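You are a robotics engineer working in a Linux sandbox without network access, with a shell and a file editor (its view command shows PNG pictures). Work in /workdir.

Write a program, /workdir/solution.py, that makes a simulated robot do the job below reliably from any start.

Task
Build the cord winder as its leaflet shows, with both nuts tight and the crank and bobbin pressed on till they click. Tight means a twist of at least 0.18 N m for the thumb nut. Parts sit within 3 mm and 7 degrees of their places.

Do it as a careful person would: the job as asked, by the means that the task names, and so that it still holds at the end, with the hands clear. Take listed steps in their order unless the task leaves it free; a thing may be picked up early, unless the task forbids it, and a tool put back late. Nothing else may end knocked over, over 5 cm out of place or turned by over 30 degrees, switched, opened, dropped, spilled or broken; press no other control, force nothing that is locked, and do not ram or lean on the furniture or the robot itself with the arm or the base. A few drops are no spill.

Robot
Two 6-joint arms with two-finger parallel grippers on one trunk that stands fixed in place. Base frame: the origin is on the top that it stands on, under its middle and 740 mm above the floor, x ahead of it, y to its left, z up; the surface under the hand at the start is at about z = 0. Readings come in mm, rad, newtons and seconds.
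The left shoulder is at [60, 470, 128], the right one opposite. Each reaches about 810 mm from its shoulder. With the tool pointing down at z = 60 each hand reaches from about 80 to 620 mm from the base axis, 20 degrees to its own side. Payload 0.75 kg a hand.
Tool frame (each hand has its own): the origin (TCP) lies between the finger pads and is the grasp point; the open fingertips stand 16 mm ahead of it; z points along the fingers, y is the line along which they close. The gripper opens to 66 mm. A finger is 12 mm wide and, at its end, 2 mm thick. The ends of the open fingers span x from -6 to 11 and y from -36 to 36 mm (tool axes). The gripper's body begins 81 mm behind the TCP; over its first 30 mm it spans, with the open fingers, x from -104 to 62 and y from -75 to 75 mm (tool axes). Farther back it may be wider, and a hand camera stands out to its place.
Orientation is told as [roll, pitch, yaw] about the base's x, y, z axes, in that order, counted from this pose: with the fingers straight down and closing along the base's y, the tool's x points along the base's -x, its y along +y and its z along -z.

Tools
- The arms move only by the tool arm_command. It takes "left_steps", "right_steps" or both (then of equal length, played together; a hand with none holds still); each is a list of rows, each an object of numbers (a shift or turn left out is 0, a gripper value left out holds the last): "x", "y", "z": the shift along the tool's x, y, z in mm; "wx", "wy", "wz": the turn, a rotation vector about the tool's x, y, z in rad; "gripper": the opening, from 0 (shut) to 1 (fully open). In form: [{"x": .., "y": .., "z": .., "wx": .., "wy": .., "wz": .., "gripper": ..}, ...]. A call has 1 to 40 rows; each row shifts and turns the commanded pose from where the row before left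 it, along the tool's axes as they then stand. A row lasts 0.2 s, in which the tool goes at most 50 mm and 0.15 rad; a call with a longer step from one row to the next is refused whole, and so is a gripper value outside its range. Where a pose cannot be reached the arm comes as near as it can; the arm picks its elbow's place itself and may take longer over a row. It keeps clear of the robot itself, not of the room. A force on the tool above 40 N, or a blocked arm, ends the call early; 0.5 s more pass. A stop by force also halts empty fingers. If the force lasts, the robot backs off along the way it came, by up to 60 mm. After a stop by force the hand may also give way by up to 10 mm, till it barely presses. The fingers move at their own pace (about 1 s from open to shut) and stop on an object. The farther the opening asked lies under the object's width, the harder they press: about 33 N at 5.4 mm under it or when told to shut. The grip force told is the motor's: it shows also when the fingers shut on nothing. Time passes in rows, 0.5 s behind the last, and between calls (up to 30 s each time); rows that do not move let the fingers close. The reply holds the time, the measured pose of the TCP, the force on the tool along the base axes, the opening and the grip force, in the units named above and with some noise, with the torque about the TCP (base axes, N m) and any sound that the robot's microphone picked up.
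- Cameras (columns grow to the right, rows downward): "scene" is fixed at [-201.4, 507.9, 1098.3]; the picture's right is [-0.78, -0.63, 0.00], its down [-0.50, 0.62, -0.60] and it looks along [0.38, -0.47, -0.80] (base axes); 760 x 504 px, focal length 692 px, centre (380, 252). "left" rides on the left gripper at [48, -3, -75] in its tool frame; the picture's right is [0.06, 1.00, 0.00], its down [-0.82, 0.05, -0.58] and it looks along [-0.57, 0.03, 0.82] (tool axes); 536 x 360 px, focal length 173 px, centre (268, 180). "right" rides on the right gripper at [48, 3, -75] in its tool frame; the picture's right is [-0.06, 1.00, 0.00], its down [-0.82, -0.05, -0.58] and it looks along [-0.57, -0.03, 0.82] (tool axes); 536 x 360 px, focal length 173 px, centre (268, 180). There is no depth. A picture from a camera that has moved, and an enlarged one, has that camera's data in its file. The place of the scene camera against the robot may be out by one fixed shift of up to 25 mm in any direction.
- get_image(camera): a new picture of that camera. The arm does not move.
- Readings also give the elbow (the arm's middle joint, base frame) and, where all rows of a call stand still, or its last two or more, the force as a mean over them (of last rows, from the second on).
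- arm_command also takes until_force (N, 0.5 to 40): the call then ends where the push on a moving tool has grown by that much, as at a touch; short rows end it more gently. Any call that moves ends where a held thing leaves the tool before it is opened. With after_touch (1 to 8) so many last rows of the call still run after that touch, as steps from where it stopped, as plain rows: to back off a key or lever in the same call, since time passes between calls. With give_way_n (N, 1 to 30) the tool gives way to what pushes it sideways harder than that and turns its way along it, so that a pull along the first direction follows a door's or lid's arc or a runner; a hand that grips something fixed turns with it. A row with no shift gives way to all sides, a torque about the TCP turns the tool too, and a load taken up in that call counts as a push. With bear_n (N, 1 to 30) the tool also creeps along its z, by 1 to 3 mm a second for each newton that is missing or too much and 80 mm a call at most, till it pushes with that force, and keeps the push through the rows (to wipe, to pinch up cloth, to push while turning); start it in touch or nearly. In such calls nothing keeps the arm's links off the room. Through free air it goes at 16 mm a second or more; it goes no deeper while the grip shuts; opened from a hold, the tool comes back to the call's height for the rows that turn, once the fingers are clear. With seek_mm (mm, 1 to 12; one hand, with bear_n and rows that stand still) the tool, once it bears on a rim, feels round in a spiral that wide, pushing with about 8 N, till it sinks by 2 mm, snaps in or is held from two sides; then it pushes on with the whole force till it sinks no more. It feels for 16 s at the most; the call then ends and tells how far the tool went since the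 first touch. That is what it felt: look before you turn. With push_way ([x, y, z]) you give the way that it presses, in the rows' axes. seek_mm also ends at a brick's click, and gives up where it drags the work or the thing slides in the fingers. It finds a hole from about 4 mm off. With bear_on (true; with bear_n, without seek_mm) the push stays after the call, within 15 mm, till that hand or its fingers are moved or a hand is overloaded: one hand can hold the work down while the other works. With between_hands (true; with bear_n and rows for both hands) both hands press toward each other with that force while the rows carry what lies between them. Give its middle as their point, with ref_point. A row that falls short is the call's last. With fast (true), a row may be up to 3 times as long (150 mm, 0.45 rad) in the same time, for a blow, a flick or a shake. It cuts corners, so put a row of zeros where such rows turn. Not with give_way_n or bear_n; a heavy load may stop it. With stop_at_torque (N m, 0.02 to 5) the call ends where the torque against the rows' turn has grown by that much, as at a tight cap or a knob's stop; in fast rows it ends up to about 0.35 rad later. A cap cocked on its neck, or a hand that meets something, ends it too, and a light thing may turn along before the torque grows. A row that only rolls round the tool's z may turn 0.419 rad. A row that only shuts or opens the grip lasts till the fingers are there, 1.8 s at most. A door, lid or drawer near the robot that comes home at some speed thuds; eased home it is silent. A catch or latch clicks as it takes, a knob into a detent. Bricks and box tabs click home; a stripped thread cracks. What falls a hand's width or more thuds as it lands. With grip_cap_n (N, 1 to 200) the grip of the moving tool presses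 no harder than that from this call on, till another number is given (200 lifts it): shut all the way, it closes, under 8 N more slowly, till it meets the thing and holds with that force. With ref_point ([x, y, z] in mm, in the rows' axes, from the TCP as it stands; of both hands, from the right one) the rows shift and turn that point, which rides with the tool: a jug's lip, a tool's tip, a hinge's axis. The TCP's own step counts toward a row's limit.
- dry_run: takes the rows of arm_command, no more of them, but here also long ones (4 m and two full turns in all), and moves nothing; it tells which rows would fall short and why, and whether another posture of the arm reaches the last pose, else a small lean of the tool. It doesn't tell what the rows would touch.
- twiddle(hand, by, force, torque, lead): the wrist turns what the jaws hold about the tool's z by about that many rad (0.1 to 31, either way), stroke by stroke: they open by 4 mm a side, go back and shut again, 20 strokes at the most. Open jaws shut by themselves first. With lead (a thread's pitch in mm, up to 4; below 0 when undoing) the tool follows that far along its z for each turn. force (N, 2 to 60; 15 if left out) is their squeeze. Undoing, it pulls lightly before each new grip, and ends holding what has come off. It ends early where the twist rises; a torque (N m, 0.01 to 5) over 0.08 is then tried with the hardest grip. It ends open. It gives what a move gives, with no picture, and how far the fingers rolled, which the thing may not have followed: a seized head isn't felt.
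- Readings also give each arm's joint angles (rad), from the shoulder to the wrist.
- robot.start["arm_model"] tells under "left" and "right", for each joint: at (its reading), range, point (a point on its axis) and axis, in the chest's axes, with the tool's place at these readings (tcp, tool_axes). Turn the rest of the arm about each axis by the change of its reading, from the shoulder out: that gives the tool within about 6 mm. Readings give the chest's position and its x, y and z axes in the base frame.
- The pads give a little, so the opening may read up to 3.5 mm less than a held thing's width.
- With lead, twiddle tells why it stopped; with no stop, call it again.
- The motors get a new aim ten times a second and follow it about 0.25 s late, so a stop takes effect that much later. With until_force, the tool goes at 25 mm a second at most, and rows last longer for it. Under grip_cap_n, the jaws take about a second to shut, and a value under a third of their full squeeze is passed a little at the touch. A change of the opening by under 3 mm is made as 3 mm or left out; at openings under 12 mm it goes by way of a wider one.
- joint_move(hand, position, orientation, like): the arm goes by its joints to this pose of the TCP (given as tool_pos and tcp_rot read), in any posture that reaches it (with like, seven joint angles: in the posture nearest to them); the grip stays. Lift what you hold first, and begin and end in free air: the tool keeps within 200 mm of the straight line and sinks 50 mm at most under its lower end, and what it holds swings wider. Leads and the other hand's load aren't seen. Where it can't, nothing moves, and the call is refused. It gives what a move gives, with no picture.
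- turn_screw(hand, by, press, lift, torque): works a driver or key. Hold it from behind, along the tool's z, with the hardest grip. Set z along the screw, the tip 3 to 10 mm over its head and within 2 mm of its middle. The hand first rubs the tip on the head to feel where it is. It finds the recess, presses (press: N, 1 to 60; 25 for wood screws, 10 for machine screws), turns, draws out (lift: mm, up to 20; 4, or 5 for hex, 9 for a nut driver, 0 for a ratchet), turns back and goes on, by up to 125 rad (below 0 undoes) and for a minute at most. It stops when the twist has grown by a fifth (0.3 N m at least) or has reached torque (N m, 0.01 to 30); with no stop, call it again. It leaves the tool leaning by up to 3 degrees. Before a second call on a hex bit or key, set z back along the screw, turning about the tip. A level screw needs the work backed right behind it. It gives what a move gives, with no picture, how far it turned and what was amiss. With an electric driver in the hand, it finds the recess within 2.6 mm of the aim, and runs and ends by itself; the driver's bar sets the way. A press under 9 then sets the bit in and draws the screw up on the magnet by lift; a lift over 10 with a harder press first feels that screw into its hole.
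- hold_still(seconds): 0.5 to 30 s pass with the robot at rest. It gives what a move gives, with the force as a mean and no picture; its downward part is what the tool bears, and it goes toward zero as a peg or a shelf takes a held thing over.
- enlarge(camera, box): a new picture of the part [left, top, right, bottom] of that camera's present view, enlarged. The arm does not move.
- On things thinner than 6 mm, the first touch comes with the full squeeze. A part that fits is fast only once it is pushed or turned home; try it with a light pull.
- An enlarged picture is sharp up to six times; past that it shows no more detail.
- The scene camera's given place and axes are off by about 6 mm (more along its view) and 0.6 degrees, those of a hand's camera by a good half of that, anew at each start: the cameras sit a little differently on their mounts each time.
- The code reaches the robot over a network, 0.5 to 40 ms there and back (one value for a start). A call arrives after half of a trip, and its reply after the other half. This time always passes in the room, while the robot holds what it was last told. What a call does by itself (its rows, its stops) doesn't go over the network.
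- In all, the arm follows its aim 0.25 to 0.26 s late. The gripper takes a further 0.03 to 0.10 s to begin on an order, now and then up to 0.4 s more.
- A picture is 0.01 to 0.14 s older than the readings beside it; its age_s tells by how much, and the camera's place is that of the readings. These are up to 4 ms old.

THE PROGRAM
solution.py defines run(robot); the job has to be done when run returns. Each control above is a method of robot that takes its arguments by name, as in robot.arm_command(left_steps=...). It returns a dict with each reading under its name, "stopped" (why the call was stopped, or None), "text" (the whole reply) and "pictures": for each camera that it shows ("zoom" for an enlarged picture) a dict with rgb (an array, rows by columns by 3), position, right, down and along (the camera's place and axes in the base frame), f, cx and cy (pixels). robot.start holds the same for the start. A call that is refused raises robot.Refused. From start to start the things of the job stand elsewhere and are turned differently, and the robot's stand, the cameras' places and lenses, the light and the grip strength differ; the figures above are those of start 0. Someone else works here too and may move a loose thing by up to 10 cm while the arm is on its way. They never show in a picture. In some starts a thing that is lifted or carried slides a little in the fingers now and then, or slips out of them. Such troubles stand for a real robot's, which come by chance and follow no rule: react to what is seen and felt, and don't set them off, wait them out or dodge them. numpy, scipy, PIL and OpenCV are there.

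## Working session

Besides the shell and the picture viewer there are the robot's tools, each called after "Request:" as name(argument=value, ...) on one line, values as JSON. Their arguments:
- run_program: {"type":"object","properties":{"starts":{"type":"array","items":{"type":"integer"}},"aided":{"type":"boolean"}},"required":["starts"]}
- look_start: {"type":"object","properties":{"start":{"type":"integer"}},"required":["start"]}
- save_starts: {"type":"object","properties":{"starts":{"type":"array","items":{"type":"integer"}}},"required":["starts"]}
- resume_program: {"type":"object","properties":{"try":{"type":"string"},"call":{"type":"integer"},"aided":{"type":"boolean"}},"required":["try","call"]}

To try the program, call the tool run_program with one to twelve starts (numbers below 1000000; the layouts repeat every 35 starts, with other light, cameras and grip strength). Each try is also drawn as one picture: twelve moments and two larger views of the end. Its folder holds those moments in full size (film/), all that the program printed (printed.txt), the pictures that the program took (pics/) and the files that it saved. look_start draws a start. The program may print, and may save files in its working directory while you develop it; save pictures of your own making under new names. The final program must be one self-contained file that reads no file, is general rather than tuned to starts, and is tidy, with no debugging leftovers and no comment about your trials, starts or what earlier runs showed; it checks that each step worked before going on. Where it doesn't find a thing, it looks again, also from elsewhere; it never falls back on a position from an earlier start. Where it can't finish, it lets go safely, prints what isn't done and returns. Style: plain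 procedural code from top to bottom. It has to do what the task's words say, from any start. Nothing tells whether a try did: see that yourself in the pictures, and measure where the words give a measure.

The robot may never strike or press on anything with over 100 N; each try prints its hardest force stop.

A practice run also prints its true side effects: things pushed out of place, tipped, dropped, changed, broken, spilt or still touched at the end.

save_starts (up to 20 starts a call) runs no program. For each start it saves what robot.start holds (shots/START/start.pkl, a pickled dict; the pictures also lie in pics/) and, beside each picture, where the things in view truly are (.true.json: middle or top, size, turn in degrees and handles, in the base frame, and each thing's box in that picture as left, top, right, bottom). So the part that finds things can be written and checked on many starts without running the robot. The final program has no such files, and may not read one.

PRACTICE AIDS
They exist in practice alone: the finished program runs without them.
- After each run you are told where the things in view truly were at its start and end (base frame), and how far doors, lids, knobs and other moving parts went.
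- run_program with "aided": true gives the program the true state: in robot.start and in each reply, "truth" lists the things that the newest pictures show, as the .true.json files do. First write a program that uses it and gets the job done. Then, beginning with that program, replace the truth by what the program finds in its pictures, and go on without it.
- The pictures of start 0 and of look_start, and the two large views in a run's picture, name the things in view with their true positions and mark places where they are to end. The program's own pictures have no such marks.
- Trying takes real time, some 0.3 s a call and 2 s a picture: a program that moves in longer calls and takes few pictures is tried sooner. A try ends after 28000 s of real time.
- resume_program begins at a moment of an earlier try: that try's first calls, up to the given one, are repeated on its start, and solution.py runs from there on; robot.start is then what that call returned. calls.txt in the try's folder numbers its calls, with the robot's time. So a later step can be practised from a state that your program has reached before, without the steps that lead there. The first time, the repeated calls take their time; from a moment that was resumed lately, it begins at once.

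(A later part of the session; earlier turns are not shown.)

```bash
cd /workdir && cat src/60_planning.py src/70_handling.py
```

```text
# ---------------------------------------------------------------- choosing how to take a part

PAD_X = 2.0
SPARE = 15.0
TIP_CORNERS = np.array([(x, 0, FINGER_TIP) for x in (-5, 9)], float)
SLAB_TOP = np.array([(x, y, BOARD_TOP - 4) for x in np.linspace(-140, 140, 41) for y in np.linspace(-62, 62, 19)])
PUSHED = ('nut', 'bobbin', 'crank')


def likely_parts(job):
    """The surest sightings: of each kind, as many as are still to be built in."""
    wanted, parts = [step['kind'] for step in STEPS[len(job['built']):]], []
    for part in sorted(job['loose'], key=lambda part: -part['score']):
        if part['kind'] in wanted:
            wanted.remove(part['kind'])
            parts.append(part)
    return parts


def obstacles(job, part):
    """Points on all the low things that a hand has to stay clear of, but for this part."""
    things = [(BOARD[1:], job['board'])] + assembled(job) + [thing(other) for other in likely_parts(job) if other is not part]
    litter = job['clutter'][charted(job['room'], job['clutter']) > 0]
    if part is not None:
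        litter = litter[clearance(np.c_[litter, np.full(len(litter), middle(part)[2])], [thing(part)]) > 9]
    points = np.vstack([moved(job['board'], SLAB_TOP), np.c_[litter, np.full(len(litter), 14.0)]]
                       + [moved(frame, corners(solids)) for solids, frame in things])
    return points[np.unique((points / 4).round(), axis=0, return_index=True)[1]]


def hindrance(job, arm, tool, width, points):
    """How bad a pose is for taking hold or letting go: 0 where there is plenty of room, infinite out of reach."""
    above = raised(tool, 25)
    q = reachable(arm, tool) if stretch(arm, above) < 580 and elbow_room(arm, above) > 17 else None
    if q is None:
        return np.inf
    near = points[norm(points - moved(tool, (0, 0, -80)), axis=1) < 200]
    fingers = clearance(near, fingers_at(tool, width + SPARE)).min(initial=99)
    palm = clearance(near, [(PALM, tool)]).min(initial=99)
    joints = np.minimum(q - arm['range'][:, 0], arm['range'][:, 1] - q).min()
    shortfalls = np.array([(9 - fingers) / 3.5, (15 - palm) / 6, (20 - headroom(job, arm, tool)) / 14,
                           (stretch(arm, above) - 540) / 25, (0.45 - joints) / 0.14, (abs(q[3]) - 0.5) / 0.6])
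    return (np.maximum(shortfalls, 0) ** 2).sum()


def grasps(job, part):
    """The ways to take a part: the tool's lean about the closing line, the width of the grip and the tool's pose."""
    kind, frame = KINDS[part['kind']], part['pose']
    yaws = np.arange(24) * PI / 12
    if tilt(frame) < 0.5:
        width, spot, bite, leans = kind['width'], (0, 0, kind['hold']), kind['bite'], (0, 0.2, 0.35, 0.5)
        if kind['period'] > PI:
            yaws = heading(frame) + np.array([0, PI])
    else:
        width, spot, bite, leans = kind['lying'][0], (kind['lying'][1], 0, kind['lying'][2]), 6, (0, 0.3, 0.45, 0.6, 0.75, 0.87)
        if tilt(frame) < 2.9:
            yaws = np.arctan2(frame[1, 2], frame[0, 2]) + np.array([0, PI])
    spot = moved(frame, spot)
    for lean in sorted({side * lean for lean in leans for side in (1, -1)}):
        for yaw in yaws:
            tool = pose(*spot, rz=yaw) @ DOWN @ pose(ry=lean) @ pose(x=-PAD_X * (part['kind'] != 'nut'), z=bite - FINGER_TIP)
            floor = spot[2] - bite - 0.5 if tilt(frame) < 0.5 else moved(frame, corners(kind['solids']))[:, 2].min() + 1
            yield lean, width, raised(tool, max(0, max(floor, 0.8) - moved(tool, TIP_CORNERS)[:, 2].min()))


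def meshing(job, name):
    """The turn on the board at which a gear's teeth fall between those of the gear before it."""
    before = job['built'][-1]
    own, other = KINDS[name]['period'], KINDS[before['kind']]['period']
    return PI + own / 2 - heading(before['pose']) * own / other


def seats(job, step):
    """All the poses on the board in which a part counts as rightly placed."""
    period = KINDS[step['kind']]['period']
    if step['kind'] in ('medium', 'small'):
        yaws = meshing(job, step['kind']) + np.arange(0, 2 * PI - 0.01, period)
    else:
        yaws = np.arange(0, 2 * PI - 0.01, period if step['keyed'] else PI / 12)
    return [step['seat'] @ pose(rz=yaw) for yaw in yaws]


def best_seat(job, arm, step, held, width, points):
    """The cost and pose of the seat that suits a part as it is held."""
    options = []
    for seat in seats(job, step):
        tool = job['board'] @ seat @ inv(held)
        over = raised(tool, step['entry'] - seat[2, 3] + 8)
        options.append((hindrance(job, arm, tool, width, points) + max(0, stretch(arm, over) - 555) / 8
                        + (np.inf if stretch(arm, over) > 580 else 0), seat))
    return min(options, key=lambda option: option[0])


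def free_spots(job, arm, step, radius, points):
    """Bare places on the table with their costs, least where the arm that can reach the part's seat takes it easily."""
    seat = raised(job['board'] @ step['seat'], 60) @ DOWN
    taker = min(job['arms'].values(), key=lambda other: stretch(other, seat))
    spots = GRID[::6, ::6].reshape(-1, 2)
    own, reach = (norm(spots - other['shoulder'][:2], axis=1) for other in (arm, taker))
    free, room = cKDTree(points[:, :2]).query(spots)[0] - radius, charted(job['room'], spots)
    costs = (np.clip((35 - free) / 12, 0, 9) ** 2 + np.clip((135 - room) / 30, 0, 9) ** 2
             + np.clip(abs(reach - 400) / 20 - 6, 0, 5) + np.clip(abs(own - 400) / 50 - 2, 0, 9))
    usable = np.flatnonzero((free > 14) & (room > 70) & (own < 650) & (spots[:, 0] > 90))
    return [(costs[index], spots[index]) for index in usable[np.argsort(costs[usable])][:40]]


def righting(job, part, points):
    """The cost of taking up a lying part with the hand leaning toward its top, so that it can be stood up."""
    return min(hindrance(job, arm, tool, width, points) for arm in job['arms'].values()
               for lean, width, tool in grasps(job, part) if abs(lean) == 0.6 and tool[:3, 2] @ part['pose'][:3, 2] < 0)


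def best_spot(job, arm, step, part, held, width, points, limit):
    """The cost and tool pose for setting a part down: upright if that can be, else on its side."""
    kind = KINDS[step['kind']]
    upright = np.arctan2(held[0, 2], -held[2, 2])
    shape = moved(held, corners(kind['solids']))
    sideways = 6 if tilt(part['pose']) > 2.4 else 13 + 30 * part.get('moves', 0)
    best = limit, None
    for extra, left in (0, 0), (1, kind['teeter']), (sideways, PI / 2):
        lean = upright - np.sign(upright) * left
        if extra > best[0] or abs(lean) > 0.88 or left > 0 and abs(upright) < 0.6:
            continue
        body = moved(DOWN @ pose(ry=lean), shape)
        centre = (body.min(0) + body.max(0)) / 2
        height = max(0.3 - body[:, 2].min(), 0.5 - moved(DOWN @ pose(ry=lean), TIP_CORNERS)[:, 2].min())
        for cost, spot in free_spots(job, arm, step, norm(body[:, :2] - centre[:2], axis=1).max(), points):
            for yaw in np.arange(12) * PI / 6:
                tool = pose(*spot, height, rz=yaw) @ pose(-centre[0], -centre[1]) @ DOWN @ pose(ry=lean)
                total = extra + cost + 2 * abs(lean)
                if total < best[0]:
                    total += hindrance(job, arm, tool, width, points)
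                if total < best[0] and left > 1:
                    total += righting(job, dict(part, pose=tool @ held), points)
                if total < best[0]:
                    best = total, tool
    return best


def plan(job, part, step):
    """The cost of taking a part, with the arm and the tool's pose for it and whether it can go straight to its seat."""
    points, standing = obstacles(job, part), tilt(part['pose']) < 0.5
    picks = [(hindrance(job, arm, tool, width, points) + abs(lean) * (6 if standing else 2), arm, lean, width, tool)
             for arm in job['arms'].values() for lean, width, tool in grasps(job, part)]
    best, tried = (200, None), set()
    for cost, arm, lean, width, tool in sorted(picks, key=lambda pick: pick[0]):
        if cost >= best[0]:
            break
        held = inv(tool) @ part['pose']
        way = arm['hand'], lean, np.sign(held[0, 2]) * (not standing)
        if standing and (step['keyed'] or way not in tried) and (lean == 0 or step['kind'] not in PUSHED):
            total = cost + best_seat(job, arm, step, held, width, points)[0]
            if total < best[0]:
                best = total, (arm, tool, True)
        detour = 5 + 6 * part.get('moves', 0) * standing + 100 * (step['kind'] == 'cover')
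        if way not in tried and cost + detour < best[0]:
            total, down = best_spot(job, arm, step, part, held, width, points, best[0] - cost - detour)
            if down is not None:
                best = cost + detour + total, (arm, tool, False)
        tried.add(way)
    return best


# ---------------------------------------------------------------- taking and setting down

def close_ups(arm, name, frame, margin):
    """Pictures that show a part at this pose as large as can be; the long cover takes three."""
    points = corners(KINDS[name]['solids'])
    sections = [np.clip(points, (x - 45, -99, -99), (x + 45, 99, 99)) for x in ((-66, 0, 66) if name == 'cover' else (5,))]
    return snap(arm, [box_around(arm, moved(frame, section), margin) for section in sections])


def look_around(job):
    """Surveys the table anew."""
    take_stock(job, survey(job))


def choose(job, step):
    """The loose part that suits a step best, and the plan for taking it."""
    for _ in range(2):
        options = [(*plan(job, part, step), part) for part in likely_parts(job) if part['kind'] == step['kind']]
        options = [option for option in options if option[1] is not None]
        if options:
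            _, way, part = min(options, key=lambda option: option[0] + 30 * max(0, 1.3 - option[2]['score']))
            return part, way
        look_around(job)
    raise RuntimeError('no %s is found where a hand can get at it' % step['name'])


def find_again(job, arm, part):
    """Looks at a loose part from above and brings the stock up to date. Returns the part if it lies as expected."""
    found = []
    for wide in (False, True):
        tiles = snap(arm, WIDE) if wide else close_ups(arm, part['kind'], part['pose'], 14)
        found = [seen for seen in spot_parts(job, part['kind'], [tiles]) if seen['support'] > 0.55]
        if found:
            break
    job['loose'] = distinct([other for other in job['loose'] if other is not part] + found)
    for seen in job['loose']:
        if any(seen is other for other in found) and norm(middle(seen) - middle(part)) < 45:
            seen['moves'] = part.get('moves', 0)
            axes = [0, 2] if KINDS[part['kind']]['period'] > PI else [2]
            if norm(middle(seen) - middle(part)) < 9 and (seen['pose'][:3, axes] * part['pose'][:3, axes]).sum(0).min() > 0.97:
                return seen
    return None


def like_grasp(job, part, tool):
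    """The width and the tool's pose of the grasp that is most like a planned one."""
    _, width, tool = min(grasps(job, part), key=lambda grasp: norm(grasp[2][:3, :3] - tool[:3, :3]))
    return width, tool


def rise(job, arm):
    """Lifts the tool straight up till it and its load are clear of the work."""
    tool = tool_pose(arm)
    for height in tool[2, 3] + 25, job['top'] + hang(arm, tool) + 12:
        goal = lifted(arm, tool, height)
        if goal is not None and goal[2, 3] > tool_pose(arm)[2, 3] + 4:
            slide(arm, goal)


def holding(arm):
    return arm['load'] is not None and abs(arm['opening'] - arm['load']['opening']) < 4


def sight_load(arm, spread=(2, 0.4, 2, 0.01, 0.06, 0.02)):
    """Measures how the part sits in the fingers."""
    load = arm['load']
    if not holding(arm):
        raise RuntimeError('the %s has slipped from the fingers' % load['kind'])
    tiles = close_ups(arm, load['kind'], tool_pose(arm) @ load['pose'], 8)
    tool = tiles[0]['tool']
    for reach in 2.5, 7:
        frame, support = fit_part(KINDS[load['kind']], tool @ load['pose'], tiles, [], np.array(spread) * reach / 2.5, reach,
                                  tool @ pose(PAD_X, 0, 10))
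        if support > 0.55:
            load['pose'] = inv(tool) @ (fit_eye(frame, tiles) if load['kind'] == 'guide' else frame)
            return
    raise RuntimeError('the %s does not sit in the fingers as it should' % load['kind'])


def grip(job, arm, part, tool):
    """Goes down round a part that lies under the hand, and shuts the fingers on it."""
    width, tool = like_grasp(job, part, tool)
    set_fingers(arm, width + SPARE)
    slide(arm, raised(tool, 9), calm=True)
    frame, support = fit_resting(job, part['kind'], [part['pose']], close_ups(arm, part['kind'], part['pose'], 8), 3, 1)
    if support < 0.5:
        raise RuntimeError('the %s is not between the fingers' % part['kind'])
    part['pose'] = frame
    _, tool = like_grasp(job, part, tool)
    poise(arm, tool, 5, 1.2, TIP_CORNERS)
    dip(arm, tool[2, 3], 3)
    held = inv(tool_pose(arm)) @ part['pose']
    set_fingers(arm, 0)
    if not width - 6 < arm['opening'] < width + 3:
        raise RuntimeError('the fingers have missed the %s' % part['kind'])
    job['loose'] = [other for other in job['loose'] if other is not part]
    arm['load'] = dict(part, pose=pose(y=(inv(tool) @ part['pose'] - held)[1, 3]) @ held, opening=arm['opening'], lay=part)


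def take(job, step):
    """Picks up a part for a step. Returns the arm, and whether the part can go straight to its seat."""
    for _ in range(6):
        part, (arm, tool, direct) = choose(job, step)
        take_turn(job, arm['hand'])
        travel(job, arm, lifted(arm, tool, job['top'] + 26), FULL_OPENING)
        part = find_again(job, arm, part)
        if part is not None:
            grip(job, arm, part, tool)
            rise(job, arm)
            sight_load(arm, (2, 0.6, 2, 0.02, 0.06, 0.05))
            return arm, direct
    raise RuntimeError('the %s is not where it was seen' % step['name'])


def let_go(job, arm):
    """Opens the fingers just clear of the part, and lifts them away."""
    relax(arm)
    set_fingers(arm, arm['opening'] + SPARE)
    arm['load'] = None
    rise(job, arm)


def set_down(job, arm, step):
    """Puts the held part on a bare place of the table, from where it is easier to build in."""
    load = arm['load']
    _, tool = best_spot(job, arm, step, load['lay'], load['pose'], arm['opening'], obstacles(job, None), 500)
    if tool is None:
        raise RuntimeError('there is no room to set the %s down' % step['name'])
    travel(job, arm, raised(tool, 25))
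    with suppress(RuntimeError):
        sight_load(arm)
    lowest = min(moved(frame, corners(solids))[:, 2].min() for solids, frame in [thing(load, tool)] + fingers_at(tool, 0))
    slide(arm, raised(tool, 8 - lowest))
    poise(arm, raised(tool, -lowest), 5, 3, TIP_CORNERS)
    dip(arm, tool[2, 3] - lowest - 1.5, 3)
    frame = tool_pose(arm) @ load['pose']
    if tilt(frame) < 0.9:
        frame = pose(frame[0, 3], frame[1, 3], rz=heading(frame))
    let_go(job, arm)
    job['loose'].append(dict(kind=load['kind'], pose=frame, score=1.5, moves=load.get('moves', 0) + 1))
```

```bash
cd /workdir && cat src/80_building.py src/90_main.py; cat dev_hooks.py full.py dev_which.py digest.py
```

```text
# ---------------------------------------------------------------- building

TIGHT, PITCH, THREAD = 0.18, 1.0, 6.0
# For the parts that are pressed on: the height of the top, and the opening of the fingers that press it.
PRESSED = dict(bobbin=(30, 23), crank=(13.6, 0))
OFFSETS = [(0, 0), (0, 0), (0, 0)] + [(0.9 * np.cos(a), 0.9 * np.sin(a)) for a in np.arange(6) * 2.1 + np.arange(6) // 3]


def level(frame):
    return pose(frame[0, 3], frame[1, 3], rz=heading(frame))


def sight_base(job, arm):
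    """Measures the board's pose afresh from where the hand is. Returns whether it is found about where it was."""
    tiles = snap(arm, WIDE)
    screens = assembled(job) + ([thing(arm['load'], tiles[0]['tool'])] if arm['load'] else [])
    fits = []
    for x, y in (0, 0), (5, 5), (-5, -5), (5, -5), (-5, 5):
        fits.append(fit_board(tiles, job['board'] @ pose(x, y), screens, (5, 3, 1.5, 0.8), (3, 3, 0.05, 0.0005, 0.0005, 0.02)))
        frame, slab, pins = max(fits, key=lambda result: result[1] + result[2] / 2)
        if slab > 0.75 and norm(gap(frame, job['board'])[:3]) < 2:
            break
    if slab > 0.55:
        job['board'] = level(frame)
    return slab > 0.55


def seek_base(job, arm):
    """Looks for a board that is not where it was, from high above and from several sides."""
    for number, roll in enumerate((0, 1.5, -1.5, 2.6, -2.6)):
        goal = board_view(job, arm, roll, 2.4 * number, 280)
        if goal is not None:
            travel(job, arm, goal)
            both = sight_board(job, snap(arm, WIDE))
            if both:
                job['board'] = level(both[0][0])
                return
    raise RuntimeError('the base is not to be seen')


def sight_pin(job, arm, step):
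    """Shifts the board's pose to a close-up of the step's pin, or of all that the cover goes onto."""
    if step['pin'] is None:
        marks = BOARD[1:] + [solid(moved(part['pose'], piece['points']), piece['paint'])
                             for part in job['built'] for piece in KINDS[part['kind']]['solids']]
        tiles, screens = close_ups(arm, 'cover', raised(job['board'] @ step['seat'], -10), 12), []
        spread = (1.5, 1.5, 0.5, 0.002, 0.002, 0.004)
    else:
        x, y, radius, tip = step['pin']
        marks = [pin(x, y, radius, tip)] + rims(tip, radius - 0.75, x=x, y=y)
        tiles = snap(arm, [box_around(arm, moved(job['board'], [(x, y, tip)]), 0)])
        screens = [thing(arm['load'], tiles[0]['tool'])]
        screens += [(solids if tip < 80 else [piece for piece in solids if piece['paint'] != 'steel'], frame)
                    for solids, frame in assembled(job)]
        spread = (1.5, 1.5, 0.01, 0.0001, 0.0001, 0.0001)
    frame, support, _ = fit(marks, job['board'], tiles, screens, spread, (3, 1.6, 0.9, 0.5), 0.4)
    support = support.sum() / (len(support) + 10)
    if support > 0.4:
        job['board'] = level(frame)
    return frame, support, marks, tiles


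def tool_for(job, arm, seat, height):
    """The tool's pose that holds the load over its seat, with its foot at this height."""
    return job['board'] @ raised(seat, height - seat[2, 3]) @ inv(arm['load']['pose'])


def foot_height(arm, step):
    return moved(tool_pose(arm) @ arm['load']['pose'], step['bores'])[:, 2].max()


def over_seat(job, arm, seat, back=0.0):
    """The pose that holds the load over its seat, clear of the work, or so far back from there; None if out of reach."""
    tool = tool_for(job, arm, seat, seat[2, 3])
    ahead = tool[:3, 0] * (1, 1, 0) / norm(tool[:2, 0])
    return lifted(arm, pose(*(-back * ahead)) @ tool, job['top'] + hang(arm, tool) + 9)


def peek_pose(job, arm, step, seat):
    """A pose near the seat from which the camera looks past the load at the pin, as straight down as can be."""
    best = np.inf, over_seat(job, arm, seat)
    for back in range(-20, 100, 10) if step['pin'] else ():
        tool = over_seat(job, arm, seat, back)
        if tool is not None and headroom(job, arm, tool) > 12:
            tip = moved(job['board'], (*step['pin'][:2], step['pin'][3]))
            view = dict(camera=tool @ arm['mount'], f=arm['f'], centre=np.array([WIDTH, HEIGHT]) / 2)
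            ray = np.linspace(view['camera'][:3, 3], tip, 50)
            free = clearance(ray, [thing(arm['load'], tool)] + fingers_at(tool, arm['opening'])).min()
            if free > 6 and pixels(view, tip)[1] > 22 and norm((ray[0] - tip)[:2]) < best[0]:
                best = norm((ray[0] - tip)[:2]), tool
    return best[1]


def enter(job, arm, step):
    """Carries the held part to its pin and gets its bore over the tip. Returns the seat that it is bound for."""
    for again in range(3):
        cost, seat = best_seat(job, arm, step, arm['load']['pose'], arm['opening'], obstacles(job, None))
        if cost > 150:
            raise RuntimeError('the place of the %s is out of reach' % step['name'])
        travel(job, arm, peek_pose(job, arm, step, seat))
        if sight_base(job, arm):
            break
        seek_base(job, arm)
    for count, offset in enumerate(OFFSETS):
        if count:
            relax(arm)
            slide(arm, over_seat(job, arm, seat))
            slide(arm, peek_pose(job, arm, step, seat), calm=True)
        sight_load(arm)
        sight_pin(job, arm, step)
        slide(arm, over_seat(job, arm, seat), calm=step['pin'] is None)
        slide(arm, tool_for(job, arm, seat, step['entry'] + 7))
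        sight_load(arm)
        between = (step['entry'] - step['last']) / 2
        goal = pose(*offset) @ tool_for(job, arm, seat, step['last'] + between - 1)
        poise(arm, goal, 5 + between, 0.5, moved(arm['load']['pose'], step['bores']))
        dip(arm, goal[2, 3] - between - 5, 2.5)
        if foot_height(arm, step) < step['last'] - 2.5:
            sight_load(arm)
            if foot_height(arm, step) < step['last'] - 2.5:
                return seat
    raise RuntimeError('the %s does not go onto its pin' % step['name'])


def lower(job, arm, step, seat):
    """Slides the held part down its pin to its seat, and rocks it where it catches."""
    catches = 0
    while foot_height(arm, step) > seat[2, 3] + 0.8:
        before = foot_height(arm, step)
        slide(arm, tool_for(job, arm, seat, max(before - 10, seat[2, 3] - 1.5)), pace=6)
        if foot_height(arm, step) > before - 1:
            catches += 1
            if foot_height(arm, step) < seat[2, 3] + 2.5 + 2 * (step['kind'] in PRESSED):
                break
            if catches > 3:
                raise RuntimeError('the %s catches on its way down' % step['name'])
            rock = np.eye(6)[5] * (0.12 if step['kind'] in ('medium', 'small') else 0) + 0.7 * SWAY
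            drive(arm, swaying(arm['aim'], rock))


def swing_room(job, arm):
    """The two angles between which the wrist can roll with the hand clear of everything tall."""
    ends = []
    for way in -1, 1:
        q = arm['q'].copy()
        while way * q[5] < 2.75 and headroom(job, arm, true_chain(arm, q + np.eye(6)[5] * 0.1 * way)[0]) > 5:
            q[5] += 0.1 * way
        ends.append(q[5])
    return ends


def regrip(arm, height, angle):
    """Opens the fingers round a nut, brings them to a height and the wrist to an angle, and shuts them again."""
    set_fingers(arm, arm['load']['opening'] + 10)
    dip(arm, height, 0)
    roll(arm, angle - arm['q'][5])
    set_fingers(arm, 0)
    if abs(arm['opening'] - arm['load']['opening']) > 3:
        raise RuntimeError('the fingers have lost the nut')


def screw_on(job, arm, step):
    """Runs the held nut down its stud stroke by stroke, and tightens it in small steps while measuring the twist.

    Fingers that slip far round a tight nut roll off it, so they take a new grip after every few such steps.
    """
    first, last = swing_room(job, arm)
    rest = foot_height(arm, step) - step['seat'][2, 3]
    height, free_run = tool_pose(arm)[2, 3] - rest + 0.7, (min(rest, THREAD) - 1.2) * 2 * PI / PITCH
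    turned, strained, twists = 0.0, 0, []
    while turned < 70 and strained < 25:
        angle = 0.07 if strained else 1.05 if turned < free_run else 0.27
        if arm['q'][5] + angle > last + 0.2 or arm['reply']['stopped']:
            regrip(arm, height, first)
        elif strained and strained % 4 == 0:
            regrip(arm, height, arm['q'][5] + (PI / 2 if arm['q'][5] < first + PI / 2 else -PI / 2))
        twists.append(roll(arm, angle))
        turned += angle
        met = np.array(twists) - min(np.median(twists[:20]), 0.12)
        strained = strained + 1 if met[-1] > 0.09 else 0
        if strained >= 6 and np.sort(met[-strained:])[-3:].mean() > TIGHT + (0.09 if strained < 16 else 0.02):
            return np.sort(met[-strained:])[-3:].mean()
    raise RuntimeError('the %s does not get tight' % step['name'])


def press_on(job, arm, step, seat):
    """Presses the part that rests on its shaft home with the fingertips."""
    top, opening = PRESSED[step['kind']]
    held = arm['load']['pose']
    let_go(job, arm)
    for _ in range(3):
        if arm['clicked']:
            return
        goal = job['board'] @ seat @ inv(held)
        goal = pose(*moved(job['board'] @ seat, (0, 0, top + 2)), rz=heading(goal) + PI) @ DOWN @ pose(x=-PAD_X, z=-FINGER_TIP)
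        slide(arm, raised(goal, 12), opening=opening)
        poise(arm, goal, 5, 1.2, TIP_CORNERS)
        dip(arm, goal[2, 3] - 3, 4)
        bear_down(arm, 32)
        rise(job, arm)
        set_fingers(arm, FULL_OPENING)
        sight_base(job, arm)
    if not arm['clicked']:
        raise RuntimeError('the %s does not click' % step['name'])


def sight_on_pin(job, arm, step, seat, heights):
    """The pose on the board of a part that is seen on its pin, sought at some heights over its seat; or None."""
    kind, fits = KINDS[step['kind']], []
    tiles = close_ups(arm, step['kind'], job['board'] @ raised(seat, np.mean(heights)), 8 + max(heights))
    for height in heights:
        frame, support = fit_part(kind, job['board'] @ raised(seat, height), tiles, assembled(job), (1, 1, 2, 0.03, 0.03, 0.1), 3)
        aside = (moved(inv(job['board']) @ frame, step['bores']) - moved(seat, step['bores']))[:, :2]
        if support > 0.48 and norm(aside, axis=1).max() < 2.5 and tilt(frame) < 0.1:
            fits.append((support, frame))
    if not fits:
        return None
    frame = max(fits, key=lambda result: result[0])[1]
    return inv(job['board']) @ (fit_eye(frame, tiles) if step['kind'] == 'guide' else frame)


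def finish(job, arm, seat, step):
    """Brings a part that is held on its pin home, lets go, and checks from above that it sits in its place."""
    arm['load']['on_pin'] = True
    if step['kind'] == 'nut':
        screw_on(job, arm, step)
    else:
        lower(job, arm, step, seat)
    if step['kind'] in PRESSED:
        press_on(job, arm, step, seat)
    else:
        let_go(job, arm)
    if step['kind'] == 'nut':
        sight_base(job, arm)
    frame = sight_on_pin(job, arm, step, seat, [0])
    if (frame is None or frame[2, 3] > seat[2, 3] + 2.8
            or step['keyed'] and abs(wrapped(heading(frame) - heading(seat), KINDS[step['kind']]['period'])) > 0.1):
        raise RuntimeError('the %s does not sit in its place' % step['name'])
    job['built'].append(dict(kind=step['kind'], pose=pose(*seat[:3, 3], rz=heading(frame))))
    job['top'] = max(job['top'], moved(seat, corners(KINDS[step['kind']]['solids']))[:, 2].max())


# ---------------------------------------------------------------- the job

def bring(job, step):
    """Fetches a step's part and gets it onto its pin. Returns the arm that holds it, and its seat."""
    for _ in range(5):
        arm, direct = take(job, step)
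        if direct:
            return arm, enter(job, arm, step)
        set_down(job, arm, step)
    raise RuntimeError('the %s cannot be taken the right way up' % step['name'])


def free_hands(job, step):
    """Lifts both hands clear. What they carry is set down, and what is on its pin stays there."""
    for arm in job['arms'].values():
        read(arm, arm['robot'].hold_still(seconds=0.5))
        if holding(arm) and not arm['load'].get('on_pin'):
            relax(arm)
            rise(job, arm)
            set_down(job, arm, step)
        else:
            let_go(job, arm)


def regain(job, step):
    """After a mishap, takes hold of the part again where it was left on its pin, or else seeks and brings it anew."""
    free_hands(job, step)
    place = job['board'] @ raised(step['seat'], 60) @ DOWN
    arm = take_turn(job, min(job['arms'], key=lambda hand: stretch(job['arms'][hand], place)))
    seek_base(job, arm)
    part, points = dict(kind=step['kind'], pose=job['board'] @ seats(job, step)[0]), obstacles(job, None)
    _, _, tool = min(grasps(job, part), key=lambda grasp: 20 * abs(grasp[0]) + hindrance(job, arm, grasp[2], grasp[1], points))
    clear = max(job['top'], step['entry'] + corners(KINDS[step['kind']]['solids'])[:, 2].max())
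    travel(job, arm, lifted(arm, tool, clear + 22), FULL_OPENING)
    sight_base(job, arm)
    frame = sight_on_pin(job, arm, step, seats(job, step)[0], np.arange(0, step['last'] - step['seat'][2, 3] - 2, 4))
    if frame is None:
        look_around(job)
        return bring(job, step)
    grip(job, arm, dict(part, pose=job['board'] @ frame), tool)
    return arm, min(seats(job, step), key=lambda seat: abs(wrapped(heading(seat) - heading(frame))))


def get_ready(job):
    """Finds the board, learns the arms' errors from it, and finds the parts."""
    views = survey(job)
    board = spot_board(refresh(job, views))
    if board is None:
        raise RuntimeError('the base is not to be seen')
    job['board'] = board
    calibrate(job)
    take_stock(job, views)


def run(robot):
    job = dict(arms={hand: make_arm(robot, hand) for hand in ('left', 'right')}, top=66.0, built=[])
    chart_room(job, np.zeros(GRID.shape[:2], bool))
    mishaps = 0
    while len(job['built']) < len(STEPS) and mishaps < 6:
        step = STEPS[len(job['built'])]
        try:
            if 'loose' not in job:
                get_ready(job)
            finish(job, *(regain if mishaps else bring)(job, step), step)
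        except Exception as trouble:
            print('%s: %s' % (step['name'], trouble))
            mishaps += 1
        else:
            mishaps = 0
            for arm in job['arms'].values():
                arm['clicked'] = False
    with suppress(Exception):
        free_hands(job, step)
    for arm in job['arms'].values():
        with suppress(Exception):
            park(job, arm)
    left = [step['name'] for step in STEPS[len(job['built']):]]
    print('Not done: ' + ', '.join(left) if left else 'The cord winder is built.')


import pickle, time, os
from PIL import Image
np.set_printoptions(precision=2, suppress=True, linewidth=200)
def N(T): return numbers(T) * [1, 1, 1, 57.3, 57.3, 57.3]
def F(v): return '[' + ' '.join('%.1f' % x for x in np.ravel(v)) + ']'
def slim(tiles): return [{k: t[k] for k in ('rgb', 'f', 'centre', 'q', 'opening', 'hand', 'tool', 'camera')} for t in tiles]
def bare(job):
    return dict(job, arms={h: {k: v for k, v in a.items() if k not in ('robot', 'reply')} for h, a in job['arms'].items()})
DEV = dict(calls=0, t=0.0, log=None, n=0, job=None, shots=[], reply=None)


def L(*a):
    if DEV['log'] is None: DEV['log'] = open('log.txt', 'w')
    print('%d/%.0f' % (DEV['calls'], DEV['t']), *a, file=DEV['log'], flush=True)


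class Counted:
    def __init__(self, robot): self._r = robot; self.start = robot.start; self.Refused = robot.Refused
    def __getattr__(self, name):
        f = getattr(self._r, name)
        def g(*a, **k):
            DEV['calls'] += 1
            r = f(*a, **k); DEV['t'] = r.get('t', DEV['t'])
            extra = [l for l in r['text'].split('\n') if not l.startswith(('t:', 'left_', 'right_', 'chest')) and l.strip() and 'joints allow' not in l and 'stops so far' not in l]
            if r.get('stopped'): extra.append(' '.join('%s %s %s open %s' % (h, r[h + '_tool_pos'], r[h + '_tcp_rot'], r[h + '_opening']) for h in ('left', 'right') if h in r['stopped']))
            if name not in ('enlarge', 'hold_still', 'get_image') and extra: L('   >>', name, ' | '.join(extra)[:400])
            if r.get('truth'): DEV['truth'] = r['truth']
            return r
        return g


def _wrap(name, after, before=None):
    f = globals()[name]
    def g(*a, **k):
        t0 = time.process_time(); s = before(*a, **k) if before else None
        try: r = f(*a, **k)
        except Exception as e:
            if not getattr(e, 'seen', 0):
                import traceback
                L('!!', name, e if isinstance(e, RuntimeError) else traceback.format_exc()); e.seen = 1; keep('err')
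            raise
        DEV['s'] = s; after(r, time.process_time() - t0, *a, **k); return r
    globals()[name] = g


def keep(tag):
    for k, tiles in enumerate(DEV['shots'][-2:]):
        pickle.dump(dict(tiles=slim(tiles), job=bare(DEV['job'])), open('%s_%d_%d.pkl' % (tag, DEV['calls'], k), 'wb'))


def checkpoint(job, tag):
    pickle.dump(dict(job=bare(job), calls=DEV['calls'], fresh=1), open('ck_%s.pkl' % tag, 'wb')); L('checkpoint', tag)


def attach(robot, path):
    D = pickle.load(open(path, 'rb')); job = DEV['job'] = D['job']; DEV['calls'] = D.get('calls', 111); robot = Counted(robot)
    for a in job['arms'].values():
        a.setdefault('clicked', False)
        if 'signs' not in a:
            a['signs'] = np.r_[np.ones(5), np.sign(a['axes'][5] @ a['tool'][:3, 2])]
            for k in 'at', 'aim', 'trim': a[k] = a[k] * a['signs']
            a['axes'] = a['axes'] * a['signs'][:, None]; a['errors'][5] *= a['signs'][5]
        pass; a['robot'] = robot; read(a, robot.hold_still(seconds=0.5))
        if 'fresh' not in D: anchor(a)
    return job, D


def overlay(tiles, things, tag):
    ims = []
    for t in tiles:
        img = t['rgb'].copy()
        for solids, T in things:
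            P, _, _ = outline(solids, T, t['camera'], t['fingers'], 1.2)
            for u in pixels(t, moved(T, P)):
                if 0 <= u[0] < WIDTH - 1 and 0 <= u[1] < HEIGHT - 1: img[int(u[1]):int(u[1]) + 2, int(u[0]):int(u[0]) + 2] = (0, 255, 0)
        ims.append(img)
    Image.fromarray(np.hstack(ims)).save('v%04d_%s.jpg' % (DEV['calls'], tag), quality=85)


def _snap(r, dt, *a): DEV['shots'] = DEV['shots'][-3:] + [r]
def _fit_part(r, dt, kind, guess, tiles, *a):
    DEV['fit'] = (kind, guess, tiles, r)
def _last(tag):
    kind, guess, tiles, (frame, support) = DEV['fit']; overlay(tiles, [(kind['solids'], frame)], tag)
    return 'sup %.2f d %s' % (support, F(gap(guess, frame) * [1, 1, 1, 57.3, 57.3, 57.3]))
_wrap('snap', _snap)
_wrap('fit_part', _fit_part)
_wrap('choose', lambda r, dt, job, step: L('choose', step['name'], F(middle(r[0])), 'score %.2f' % r[0]['score'], r[1][0]['hand'], 'lean %.0f' % (180 - 57.3 * tilt(r[1][1])), 'direct' if r[1][2] else 'relay', '%.0fs' % dt))
_wrap('find_again', lambda r, dt, job, arm, part: L(' find', r and (F(middle(r) - middle(part)), 'sup %.2f score %.2f' % (r['support'], r['score']))) or (r is None and keep('find')))
_wrap('poise', lambda r, dt, *a: DEV.update(goal=a[1], probes=a[4]) or L('  poise miss %.2f calls %d' % (r, DEV['calls'] - DEV['s'])), lambda *a: DEV['calls'])
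_wrap('dip', lambda r, dt, arm, *a: a[1] and L('  dip left %.1f calls %d force %s' % (r, DEV['calls'] - DEV['s'], F(arm['force'])), 'off', F(DEV['goal'][:3, :3].T @ ((moved(tool_pose(arm), DEV['probes']) - moved(DEV['goal'], DEV['probes'])).mean(0) * (1, 1, 0)))[:-5] if 'goal' in DEV else ''), lambda *a: DEV['calls'])
_wrap('sight_load', lambda r, dt, arm, *a: L('  load', _last('load'), 'held', F(arm['load']['pose'][:3, 3]), 'open %.1f' % arm['opening']))
def _fit_board(r, dt, *a): DEV.setdefault('fb', []).append(r)
_wrap('fit_board', _fit_board)
_wrap('sight_base', lambda r, dt, job, arm: L('  base', r, ' '.join('%.2f/%.2f' % f[1:] for f in DEV['fb']), 'd', F(N(inv(DEV['s']) @ job['board'])[[0, 1, 5]])) or overlay(DEV['shots'][-1], [(BOARD, job['board'])], 'board'), lambda job, *a: DEV.update(fb=[]) or job['board'])
_wrap('seek_base', lambda r, dt, job, arm: L('  seek', F(N(job['board'])[[0, 1, 5]])))
_wrap('roll', lambda r, dt, arm, a: DEV.setdefault('tw', []).append('%.0f' % (100 * r) + ('(stop %.1f)' % arm['opening'] if arm['reply']['stopped'] else '') if a > 0 else '|%s|' % F(tool_pose(arm)[:3, 3])))
_wrap('screw_on', lambda r, dt, *a: L('  screwed', r, ' '.join(DEV['tw'])), lambda *a: DEV.update(tw=[]))
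_wrap('sight_pin', lambda r, dt, job, arm, step: L('  pin sup %.2f' % r[1], 'd', F(N(inv(DEV['s'] @ step['seat']) @ r[0] @ step['seat']))) or overlay(r[3], [(r[2], r[0])], 'pin'), lambda job, *a: job['board'])
_wrap('lower', lambda r, dt, job, arm, step, seat: L('  lowered to %.1f calls %d force %s' % (foot_height(arm, step) - seat[2, 3], DEV['calls'] - DEV['s'], F(arm['force']))), lambda *a: DEV['calls'])
_wrap('sight_on_pin', lambda r, dt, job, arm, step, seat, h: L(' on_pin', None if r is None else F(N(inv(seat) @ r)), _last('seated')) or (r is None and keep('seated')))
_wrap('take_stock', lambda r, dt, job, views: L('stock %.0fs' % dt, ' '.join('%s%s%.2f%s' % (p['kind'], F(middle(p)[:2]), p['score'], '*' * int(tilt(p['pose']) > 0.5)) for p in job['loose'])))


def _entered(seat, dt, job, arm, step):
    tool = tool_pose(arm); f = tool @ arm['load']['pose']; b = job['board']
    d = (moved(f, step['bores']) - moved(b @ seat, step['bores'])) * (1, 1, 0)
    L('  entered', step['kind'], arm['hand'], 'off', F((d @ tool[:3, :3])[:, :2]), 'tilt %.1f' % (57.3 * tilt(f)))
_wrap('enter', _entered)
_wrap('set_fingers', lambda r, dt, arm, o: o == 0 and L('  shut to %.1f force %.1f' % (arm['opening'], arm['reply'][arm['hand'] + '_grip_force'])))

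def _drive(r, dt, arm, *a): DEV.setdefault('dr', []).append('%s%s' % (F(arm['force']), '%.1f' % tool_pose(arm)[2, 3]))
_wrap('drive', _drive)
_wrap('bear_down', lambda r, dt, arm, *a: L('  pressed', arm['clicked'], 'moved', F(tool_pose(arm)[:3, 3] - DEV['s']), ' '.join(DEV['dr'][-5:])), lambda arm, *a: DEV.update(dr=[]) or tool_pose(arm)[:3, 3])
_wrap('fit_eye', lambda r, dt, frame, tiles: L('   eye %.1f %.1fs' % (57.3 * heading(inv(frame) @ r), dt)) or overlay(tiles, [(EYE, r)], 'eye'))
for _n in 'take', 'grip', 'press_on', 'travel', 'bring', 'survey': _wrap(_n, lambda *a: None)
_wrap('regain', lambda *a: None, lambda job, step: checkpoint(job, str(DEV['calls'])))
_wrap('set_down', lambda r, dt, job, arm, step: L(' set down', F(job['loose'][-1]['pose'][:3, 3])))
_wrap('finish', lambda r, dt, job, arm, seat, step: L('DONE', step['name'], 'cpu %.0f' % time.process_time()) or checkpoint(job, str(DEV['calls'])))
_wrap('get_ready', lambda r, dt, job: L('ready', F(N(job['board']))) or checkpoint(job, str(DEV['calls'])), lambda job: DEV.update(job=job))
_wrap('fit_errors', lambda r, dt, arms, s, b: DEV.update(cal=r[1]))
_wrap('calibrate', lambda r, dt, job: L('cal', F(DEV['cal']), 'mounts', ' '.join('%.2f' % a['mount_support'] for a in job['arms'].values())))
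main_run = run


def find_checkpoint(robot):
    """The checkpoint that belongs to the moment that is resumed."""
    import glob
    for path in sorted(glob.glob('/workdir/runs/*/ck_*.pkl'))[::-1]:
        n = path.split('ck_')[1][:-4]
        log = path.split('ck_')[0] + 'log.txt'
        for l in open(log):
            if l.rstrip().endswith('checkpoint ' + n) and abs(float(l.split()[0].split('/')[1]) - robot.start['t']) < 0.6:
                D = pickle.load(open(path, 'rb'))
                q = np.array(robot.start['right_joint angles'])[JOINTS], np.array(robot.start['left_joint angles'])[JOINTS]
                if all(abs(D['job']['arms'][h]['q'][:3] - v[:3]).max() < 0.03 for h, v in zip(('right', 'left'), q)): return path


def go_on(robot, mishap=0, until=15):
    """Runs the main loop from a checkpoint."""
    path = find_checkpoint(robot)
    job, D = attach(robot, path); L('from', path)
    import inspect
    src = inspect.getsource(main_run).replace("len(job['built']) < len(STEPS)", "len(job['built']) < %d" % until).split('\n')
    body = '\n'.join(['def rest(job):', '    mishaps = %d' % mishap] + src[4:])
    exec(body, globals()); rest(job)


def run(robot):
    main_run(Counted(robot))
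STARTS={0: [287.9, 8.6, 214.6, 321.1, -430.4, 241.6], 1: [396.4, 469.6, 276.4, 257.6, -378.2, 281.6], 2: [288.5, 8.3, 214.6, 350.0, -276.4, 262.9], 3: [397.0, 470.7, 279.6, 348.8, -396.5, 284.9], 4: [395.9, 469.4, 203.7, 320.6, -306.5, 344.7], 5: [288.4, 9.8, 213.8, 383.7, -285.0, 248.5], 6: [347.7, 59.6, 213.7, 291.3, -199.7, 277.0], 7: [395.9, 470.8, 203.8, 342.3, -335.2, 309.6], 8: [396.5, 469.5, 251.3, 352.3, -370.2, 256.8], 9: [395.3, 469.2, 203.0, 316.9, -394.4, 311.7], 10: [395.5, 470.5, 203.5, 286.1, -304.2, 318.8], 11: [395.2, 470.7, 203.2, 300.5, -291.0, 325.0], 12: [395.4, 469.4, 203.4, 288.6, -389.3, 311.1], 13: [288.6, -1.2, 214.0, 335.5, -419.3, 338.7], 14: [288.5, -4.1, 217.7, 275.2, -315.5, 337.5], 15: [395.7, 469.5, 203.5, 265.1, -324.0, 341.9], 16: [396.9, 469.4, 286.6, 355.4, -453.6, 292.3], 17: [344.2, 76.0, 214.3, 310.2, -280.8, 276.1], 18: [395.0, 469.0, 203.1, 285.4, -403.7, 345.4], 19: [397.2, 470.8, 286.9, 303.9, -413.9, 293.1]}
def which(robot):
    v=np.array(robot.start["left_tool_pos"]+robot.start["right_tool_pos"]); return min(STARTS,key=lambda s:np.abs(v-STARTS[s]).sum())
import sys,re,glob
for d in sorted(glob.glob('runs/%s_start*'%sys.argv[1]), key=lambda d:int(d.split('start')[1])):
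    if len(sys.argv)>2 and d.split('start')[1] not in sys.argv[2:]: continue
    print('==',d); out=[]; tries=0; cur=''; last=None
    for l in open(d+'/log.txt'):
        t,_,r=l.rstrip().partition(' '); r=r.strip()
        if r.startswith('cal'): out.append(r[:110]+'\n')
        if r.startswith('choose'):
            m=re.search(r'(left|right) lean (-?\d+) (\w+)',r); cur+=m[1][0].upper()+(str(abs(int(m[2]))) if abs(int(m[2])) else '')+('>' if m[3]=='relay' else '')
        if r.startswith('find None'): cur+='?'
        if r.startswith('pin sup'): tries+=1; s=float(r.split()[2]); cur+='(pin%.2f)'%s if s<0.42 else ''
        if r.startswith('load'):
            v=[float(x) for x in re.search(r'd \[(.*?)\]',r)[1].split()]
            if max(map(abs,v[:3]))>1.5 or max(map(abs,v[3:]))>3.5: cur+='(slid %s)'%' '.join('%.0f'%x for x in v)
        if r.startswith('screwed'): cur+='(%.2f)'%float(r.split()[1])
        if r.startswith('pressed'): cur+='(%s)'%(re.findall(r' ([-\d.]+)\]\d',r)[-2:][0] if 'True' in r else 'noclick')
        if r.startswith('!!'): cur+=' [%s %s] '%(t,r[3:].replace('the commanded pose is now the measured one','')[:90])
        if r.startswith('>>') and 'snap' not in r and 'left the tool' not in r and 'so far' not in r:
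            k=r[15:50]
            if k!=last: cur+=' {%s %s} '%(t,r[15:75])
            last=k
        if r.startswith('DONE'):
            out.append('%s:%s%s'%(''.join(w[:3] for w in r.split()[1:-2][:2]).replace('busfor','b'),cur,'x%d'%tries if tries>1 else '')); cur=''; tries=0
    print(' '.join(out),'|',cur[:600],'x%d'%tries, t)
```

```bash
cd /workdir && python3 digest.py 030 && grep -n "" runs/030_start5/log.txt | sed -n '/DONE second pillar/,$p' | cut -c1-220 | head -60
```

```text
== runs/030_start0
cal [0.3 0.3 0.4 0.3 0.7 0.2 0.8 0.4 0.3 0.4 0.5 0.4] mounts [np.float64(0.85), np.float64(0.86)]
 b:R b:R b:R largea:L29 medgea:L20 smagea:L11 firpil:R secpil:R | R?R [535/731 sight_load the cover does not sit in the fingers as it should]  [547/747 sight_load the cover does not sit in the fingers as it should]  [550/754 drive the right arm was stopped in row 5 (right hand): the force on the tool passed its li]  [563/769 sight_load the cover does not sit in the fingers as it should]  [566/775 drive the right arm was stopped in row 5 (right hand): the force on the tool passed its li]  [579/790 sight_load the cover does not sit in the fingers as it should]  [582/796 drive the right arm was stopped in row 5 (right hand): the force on the tool passed its li] x0 609/836
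== runs/030_start1
cal [0.2 0.2 0.2 0.2 0.8 0.3 0.6 0.4 0.4 0.5 0.2 0.4] mounts [np.float64(0.85), np.float64(0.85)]
 b:R b:R b:R11 largea:L?L11 medgea:L11 smagea:R firpil:L secpil:R cov:R11 | R>L {656/909 left hand out of reach, approached as far as the arm can: ro}  [752/978 drive Traceback (most recent call last):]  [754/980 drive Traceback (most recent call last):]  [896/1106 drive Traceback (most recent call last):]  [898/1107 drive Traceback (most recent call last):]  [906/1118 travel the left arm has no way to a pose]  [913/1126 travel the left arm has no way to a pose]  [920/1133 travel the left arm has no way to a pose]  x1 920/1133
== runs/030_start3
cal [0.6 0.6 0.7 0.8 0.6 2.2 1.6 0.6 0.5 0.4 0.4 0.2 0.4 0.4] mounts [np.float64(0.85), np.float64(0.85)]
 b:R b:R b:R11 largea:L20(pin0.00) medgea:L>R smagea:R firpil:R secpil:R(slid -0 -0 -2 0 -0 0) cov:Rx4 firthu:R(0.32) secthu:R(0.28) bob:R(20.3) cra:L34>R(24.9) corgui:R corspo:R |  x0 1278/1670
== runs/030_start4
cal [0.4 0.5 0.3 0.2 0.8 0.2 0.4 0.4 0.1 0.5 0.4 0.3] mounts [np.float64(0.86), np.float64(0.85)]
 b:Rx2 b:R [205/287 grip the bush is not between the fingers] R b:R largea:L medgea:R smagea:L20x2 firpil:R20?R20 secpil:R?R cov:Rx2 | R>L {822/1175 left hand out of reach, approached as far as the arm can: ro}  [912/1242 drive Traceback (most recent call last):]  [914/1243 drive Traceback (most recent call last):]  [1045/1363 drive Traceback (most recent call last):]  [1047/1364 drive Traceback (most recent call last):]  [1055/1375 travel the left arm has no way to a pose]  [1062/1383 travel the left arm has no way to a pose]  [1069/1391 travel the left arm has no way to a pose]  x2 1069/1391
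== runs/030_start5
cal [0.7 0.3 0.5 0.4 0.3 1.0 0.9 0.6 0.3 1.2 0.5 0.2] mounts [np.float64(0.86), np.float64(0.86)]
 b:R11 b:R b:R largea:L11(pin0.00) medgea:L20(slid -0 1 0 4 2 -0)x2 smagea:L>R firpil:R20 secpil:R | R20 [572/806 drive the right arm was stopped in row 9 (right hand): the held thing left the tool; ] R20 [669/932 drive the right arm was stopped in row 9 (right hand): the held thing left the tool; ] R?R?R11?R?R11>?R? [1057/1476 take the cover is not where it was seen] R11?R11?R?R?R?R? [1445/2024 take the cover is not where it was seen] R?R11?R?R?R11?R? [1833/2579 take the cover is not where it was seen] R?R?R?R?R?R? [2224/3147 take the cover is not where it was seen]  x0 2224/3147
162:551/770 DONE second pillar cpu 57
163:551/770 checkpoint 551
164:551/770 choose cover [457.7 -29.6 14.0] score 1.59 right lean 20 direct 0s
165:557/782  find ('[-1.2 0.3 0.1]', 'sup 0.77 score 1.67')
166:566/797   poise miss 0.76 calls 3
167:569/800   dip left 0.3 calls 3 force [0.2 -1.5 3.0] off [-0.2 0.7
168:570/802   shut to 38.9 force 31.5
169:572/806    >> arm_command stopped in row 9 (right hand): the held thing left the tool; the commanded pose is now the measured one
170:572/806 !! drive the right arm was stopped in row 9 (right hand): the held thing left the tool; the commanded pose is now the measured one
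171:572/806 checkpoint 572
172:586/820   seek [345.4 -54.4 -88.9]
173:592/829   base True 0.84/0.73 d [0.2 -0.5 0.1]
174:596/830  on_pin None sup 0.27 d [-1.2 -0.4 -0.2 1.8 -0.3 0.4]
175:646/878 stock 20s bobbin[382.7 -266.3]1.67 crank[416.0 231.6]1.65* cover[453.1 -28.2]1.62 spool[302.4 -276.1]1.58 nut[221.4 -66.8]1.57 guide[164.9 -70.0]1.50 spool[588.2 432.0]1.28* crank[311.2 66.5]1.10* crank[361.8
176:646/878 choose cover [453.1 -28.2 15.3] score 1.62 right lean 20 direct 0s
177:652/910  find ('[-0.6 0.1 -1.4]', 'sup 0.77 score 1.67')
178:659/920   poise miss 0.91 calls 1
179:661/922   dip left -2.0 calls 2 force [-11.4 -10.1 -0.3] off [-0.6 1.2
180:662/924   shut to 38.9 force 32.0
181:668/929   load sup 0.67 d [-0.1 0.3 0.1 0.1 -0.1 -0.7] held [3.1 -0.0 11.2] open 38.9
182:669/932    >> arm_command stopped in row 9 (right hand): the held thing left the tool; the commanded pose is now the measured one
183:669/932 !! drive the right arm was stopped in row 9 (right hand): the held thing left the tool; the commanded pose is now the measured one
184:669/932 checkpoint 669
185:683/946   seek [345.5 -54.8 -88.9]
186:689/955   base True 0.76/0.75 d [-0.4 -0.2 0.1]
187:693/956  on_pin None sup 0.25 d [-0.3 0.7 0.1 1.9 -0.4 0.7]
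188:743/1004 stock 24s crank[416.2 231.6]1.66* bobbin[382.7 -266.3]1.65 nut[221.3 -66.8]1.58 spool[302.5 -276.2]1.56 guide[165.8 -70.0]1.52 cover[434.5 -51.7]1.37 crank[311.7 67.0]1.10* crank[477.9 17.3]1.03* crank[358.4
189:743/1004 choose cover [434.5 -51.7 15.3] score 1.37 right lean -0 direct 0s
190:754/1043  find None
191:804/1093 stock 23s crank[415.8 231.2]1.65* bobbin[382.7 -266.6]1.64 nut[221.2 -66.7]1.57 spool[302.3 -276.5]1.57 guide[165.6 -69.9]1.54 cover[434.3 -51.5]1.36 crank[596.0 433.9]1.33* crank[310.1 65.6]1.13* crank[382.
192:804/1093 choose cover [434.3 -51.5 15.7] score 1.36 right lean -0 direct 24s
193:815/1132  find None
194:865/1182 stock 23s crank[416.2 231.5]1.67* bobbin[382.7 -266.4]1.64 spool[302.3 -276.2]1.57 nut[221.6 -66.7]1.56 guide[166.1 -69.9]1.54 cover[427.9 -29.6]1.33 crank[601.6 424.4]1.26* crank[478.3 16.4]1.13* crank[379.
195:865/1182 choose cover [427.9 -29.6 1.6] score 1.33 right lean 11 direct 24s
196:876/1219  find None
197:925/1266 stock 23s crank[416.1 231.3]1.67* bobbin[382.4 -266.5]1.66 nut[221.0 -66.9]1.59 spool[302.0 -276.3]1.58 guide[164.5 -70.0]1.50 cover[434.4 -51.0]1.35 crank[588.5 434.8]1.23 crank[479.0 16.1]1.13* crank[310.4
198:925/1266 choose cover [434.4 -51.0 15.7] score 1.35 right lean -0 direct 24s
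199:936/1304  find None
200:986/1354 stock 22s crank[416.2 231.4]1.67* bobbin[382.6 -266.7]1.65 spool[302.4 -276.4]1.56 nut[221.2 -66.9]1.55 guide[164.7 -70.1]1.51 cover[427.7 -29.7]1.34 crank[479.0 16.2]1.14* crank[368.3 58.3]1.13* crank[310.8
201:986/1354 choose cover [427.7 -29.7 1.1] score 1.34 right lean 11 relay 23s
202:997/1391  find None
203:1046/1438 stock 23s crank[415.9 231.6]1.66* bobbin[382.5 -266.6]1.66 nut[221.4 -66.6]1.57 spool[302.3 -276.4]1.57 guide[165.8 -69.8]1.54 cover[434.6 -50.7]1.35 crank[588.5 434.7]1.25 crank[310.4 66.3]1.11* crank[483.
204:1046/1438 choose cover [434.6 -50.7 15.7] score 1.35 right lean -0 direct 24s
205:1057/1476  find None
206:1057/1476 !! take the cover is not where it was seen
207:1057/1476 checkpoint 1057
208:1071/1496   seek [345.2 -54.7 -89.0]
209:1077/1505   base True 0.73/0.74 0.73/0.74 0.73/0.74 0.73/0.74 0.73/0.74 d [-0.4 0.0 0.1]
210:1081/1506  on_pin None sup 0.25 d [-1.0 1.0 -0.9 0.5 -0.5 0.7]
211:1131/1555 stock 23s bobbin[382.5 -266.4]1.66 crank[416.1 231.3]1.65* spool[302.1 -276.3]1.58 nut[221.2 -66.9]1.57 guide[164.8 -70.1]1.51 cover[427.6 -29.7]1.35 spool[588.2 431.8]1.26* crank[484.0 16.5]1.13* crank[310
212:1131/1555 choose cover [427.6 -29.7 1.5] score 1.35 right lean 11 direct 0s
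213:1142/1592  find None
214:1191/1639 stock 23s crank[416.0 231.3]1.67* bobbin[382.4 -266.4]1.66 nut[221.6 -67.1]1.59 spool[302.3 -276.2]1.58 guide[166.0 -70.2]1.53 cover[427.1 -29.7]1.34 spool[587.3 424.8]1.29* crank[310.7 66.8]1.13* crank[484
215:1191/1639 choose cover [427.1 -29.7 3.0] score 1.34 right lean 11 direct 24s
216:1202/1676  find None
217:1251/1723 stock 22s bobbin[382.1 -266.5]1.66 crank[415.8 231.6]1.65* nut[221.4 -67.0]1.60 spool[301.9 -276.4]1.57 guide[165.8 -70.2]1.53 cover[434.8 -50.6]1.37 spool[588.2 432.1]1.29* crank[310.5 66.5]1.10* crank[483
218:1251/1723 choose cover [434.8 -50.6 15.3] score 1.37 right lean -0 direct 23s
219:1262/1761  find None
220:1312/1811 stock 22s bobbin[382.5 -266.5]1.66 crank[416.0 231.6]1.65* spool[302.3 -276.3]1.58 nut[221.3 -66.8]1.57 guide[165.8 -69.9]1.56 cover[434.6 -52.0]1.37 crank[596.0 434.2]1.35* crank[310.7 66.6]1.11* nut[465.3
221:1312/1811 choose cover [434.6 -52.0 15.4] score 1.37 right lean -0 direct 23s
```

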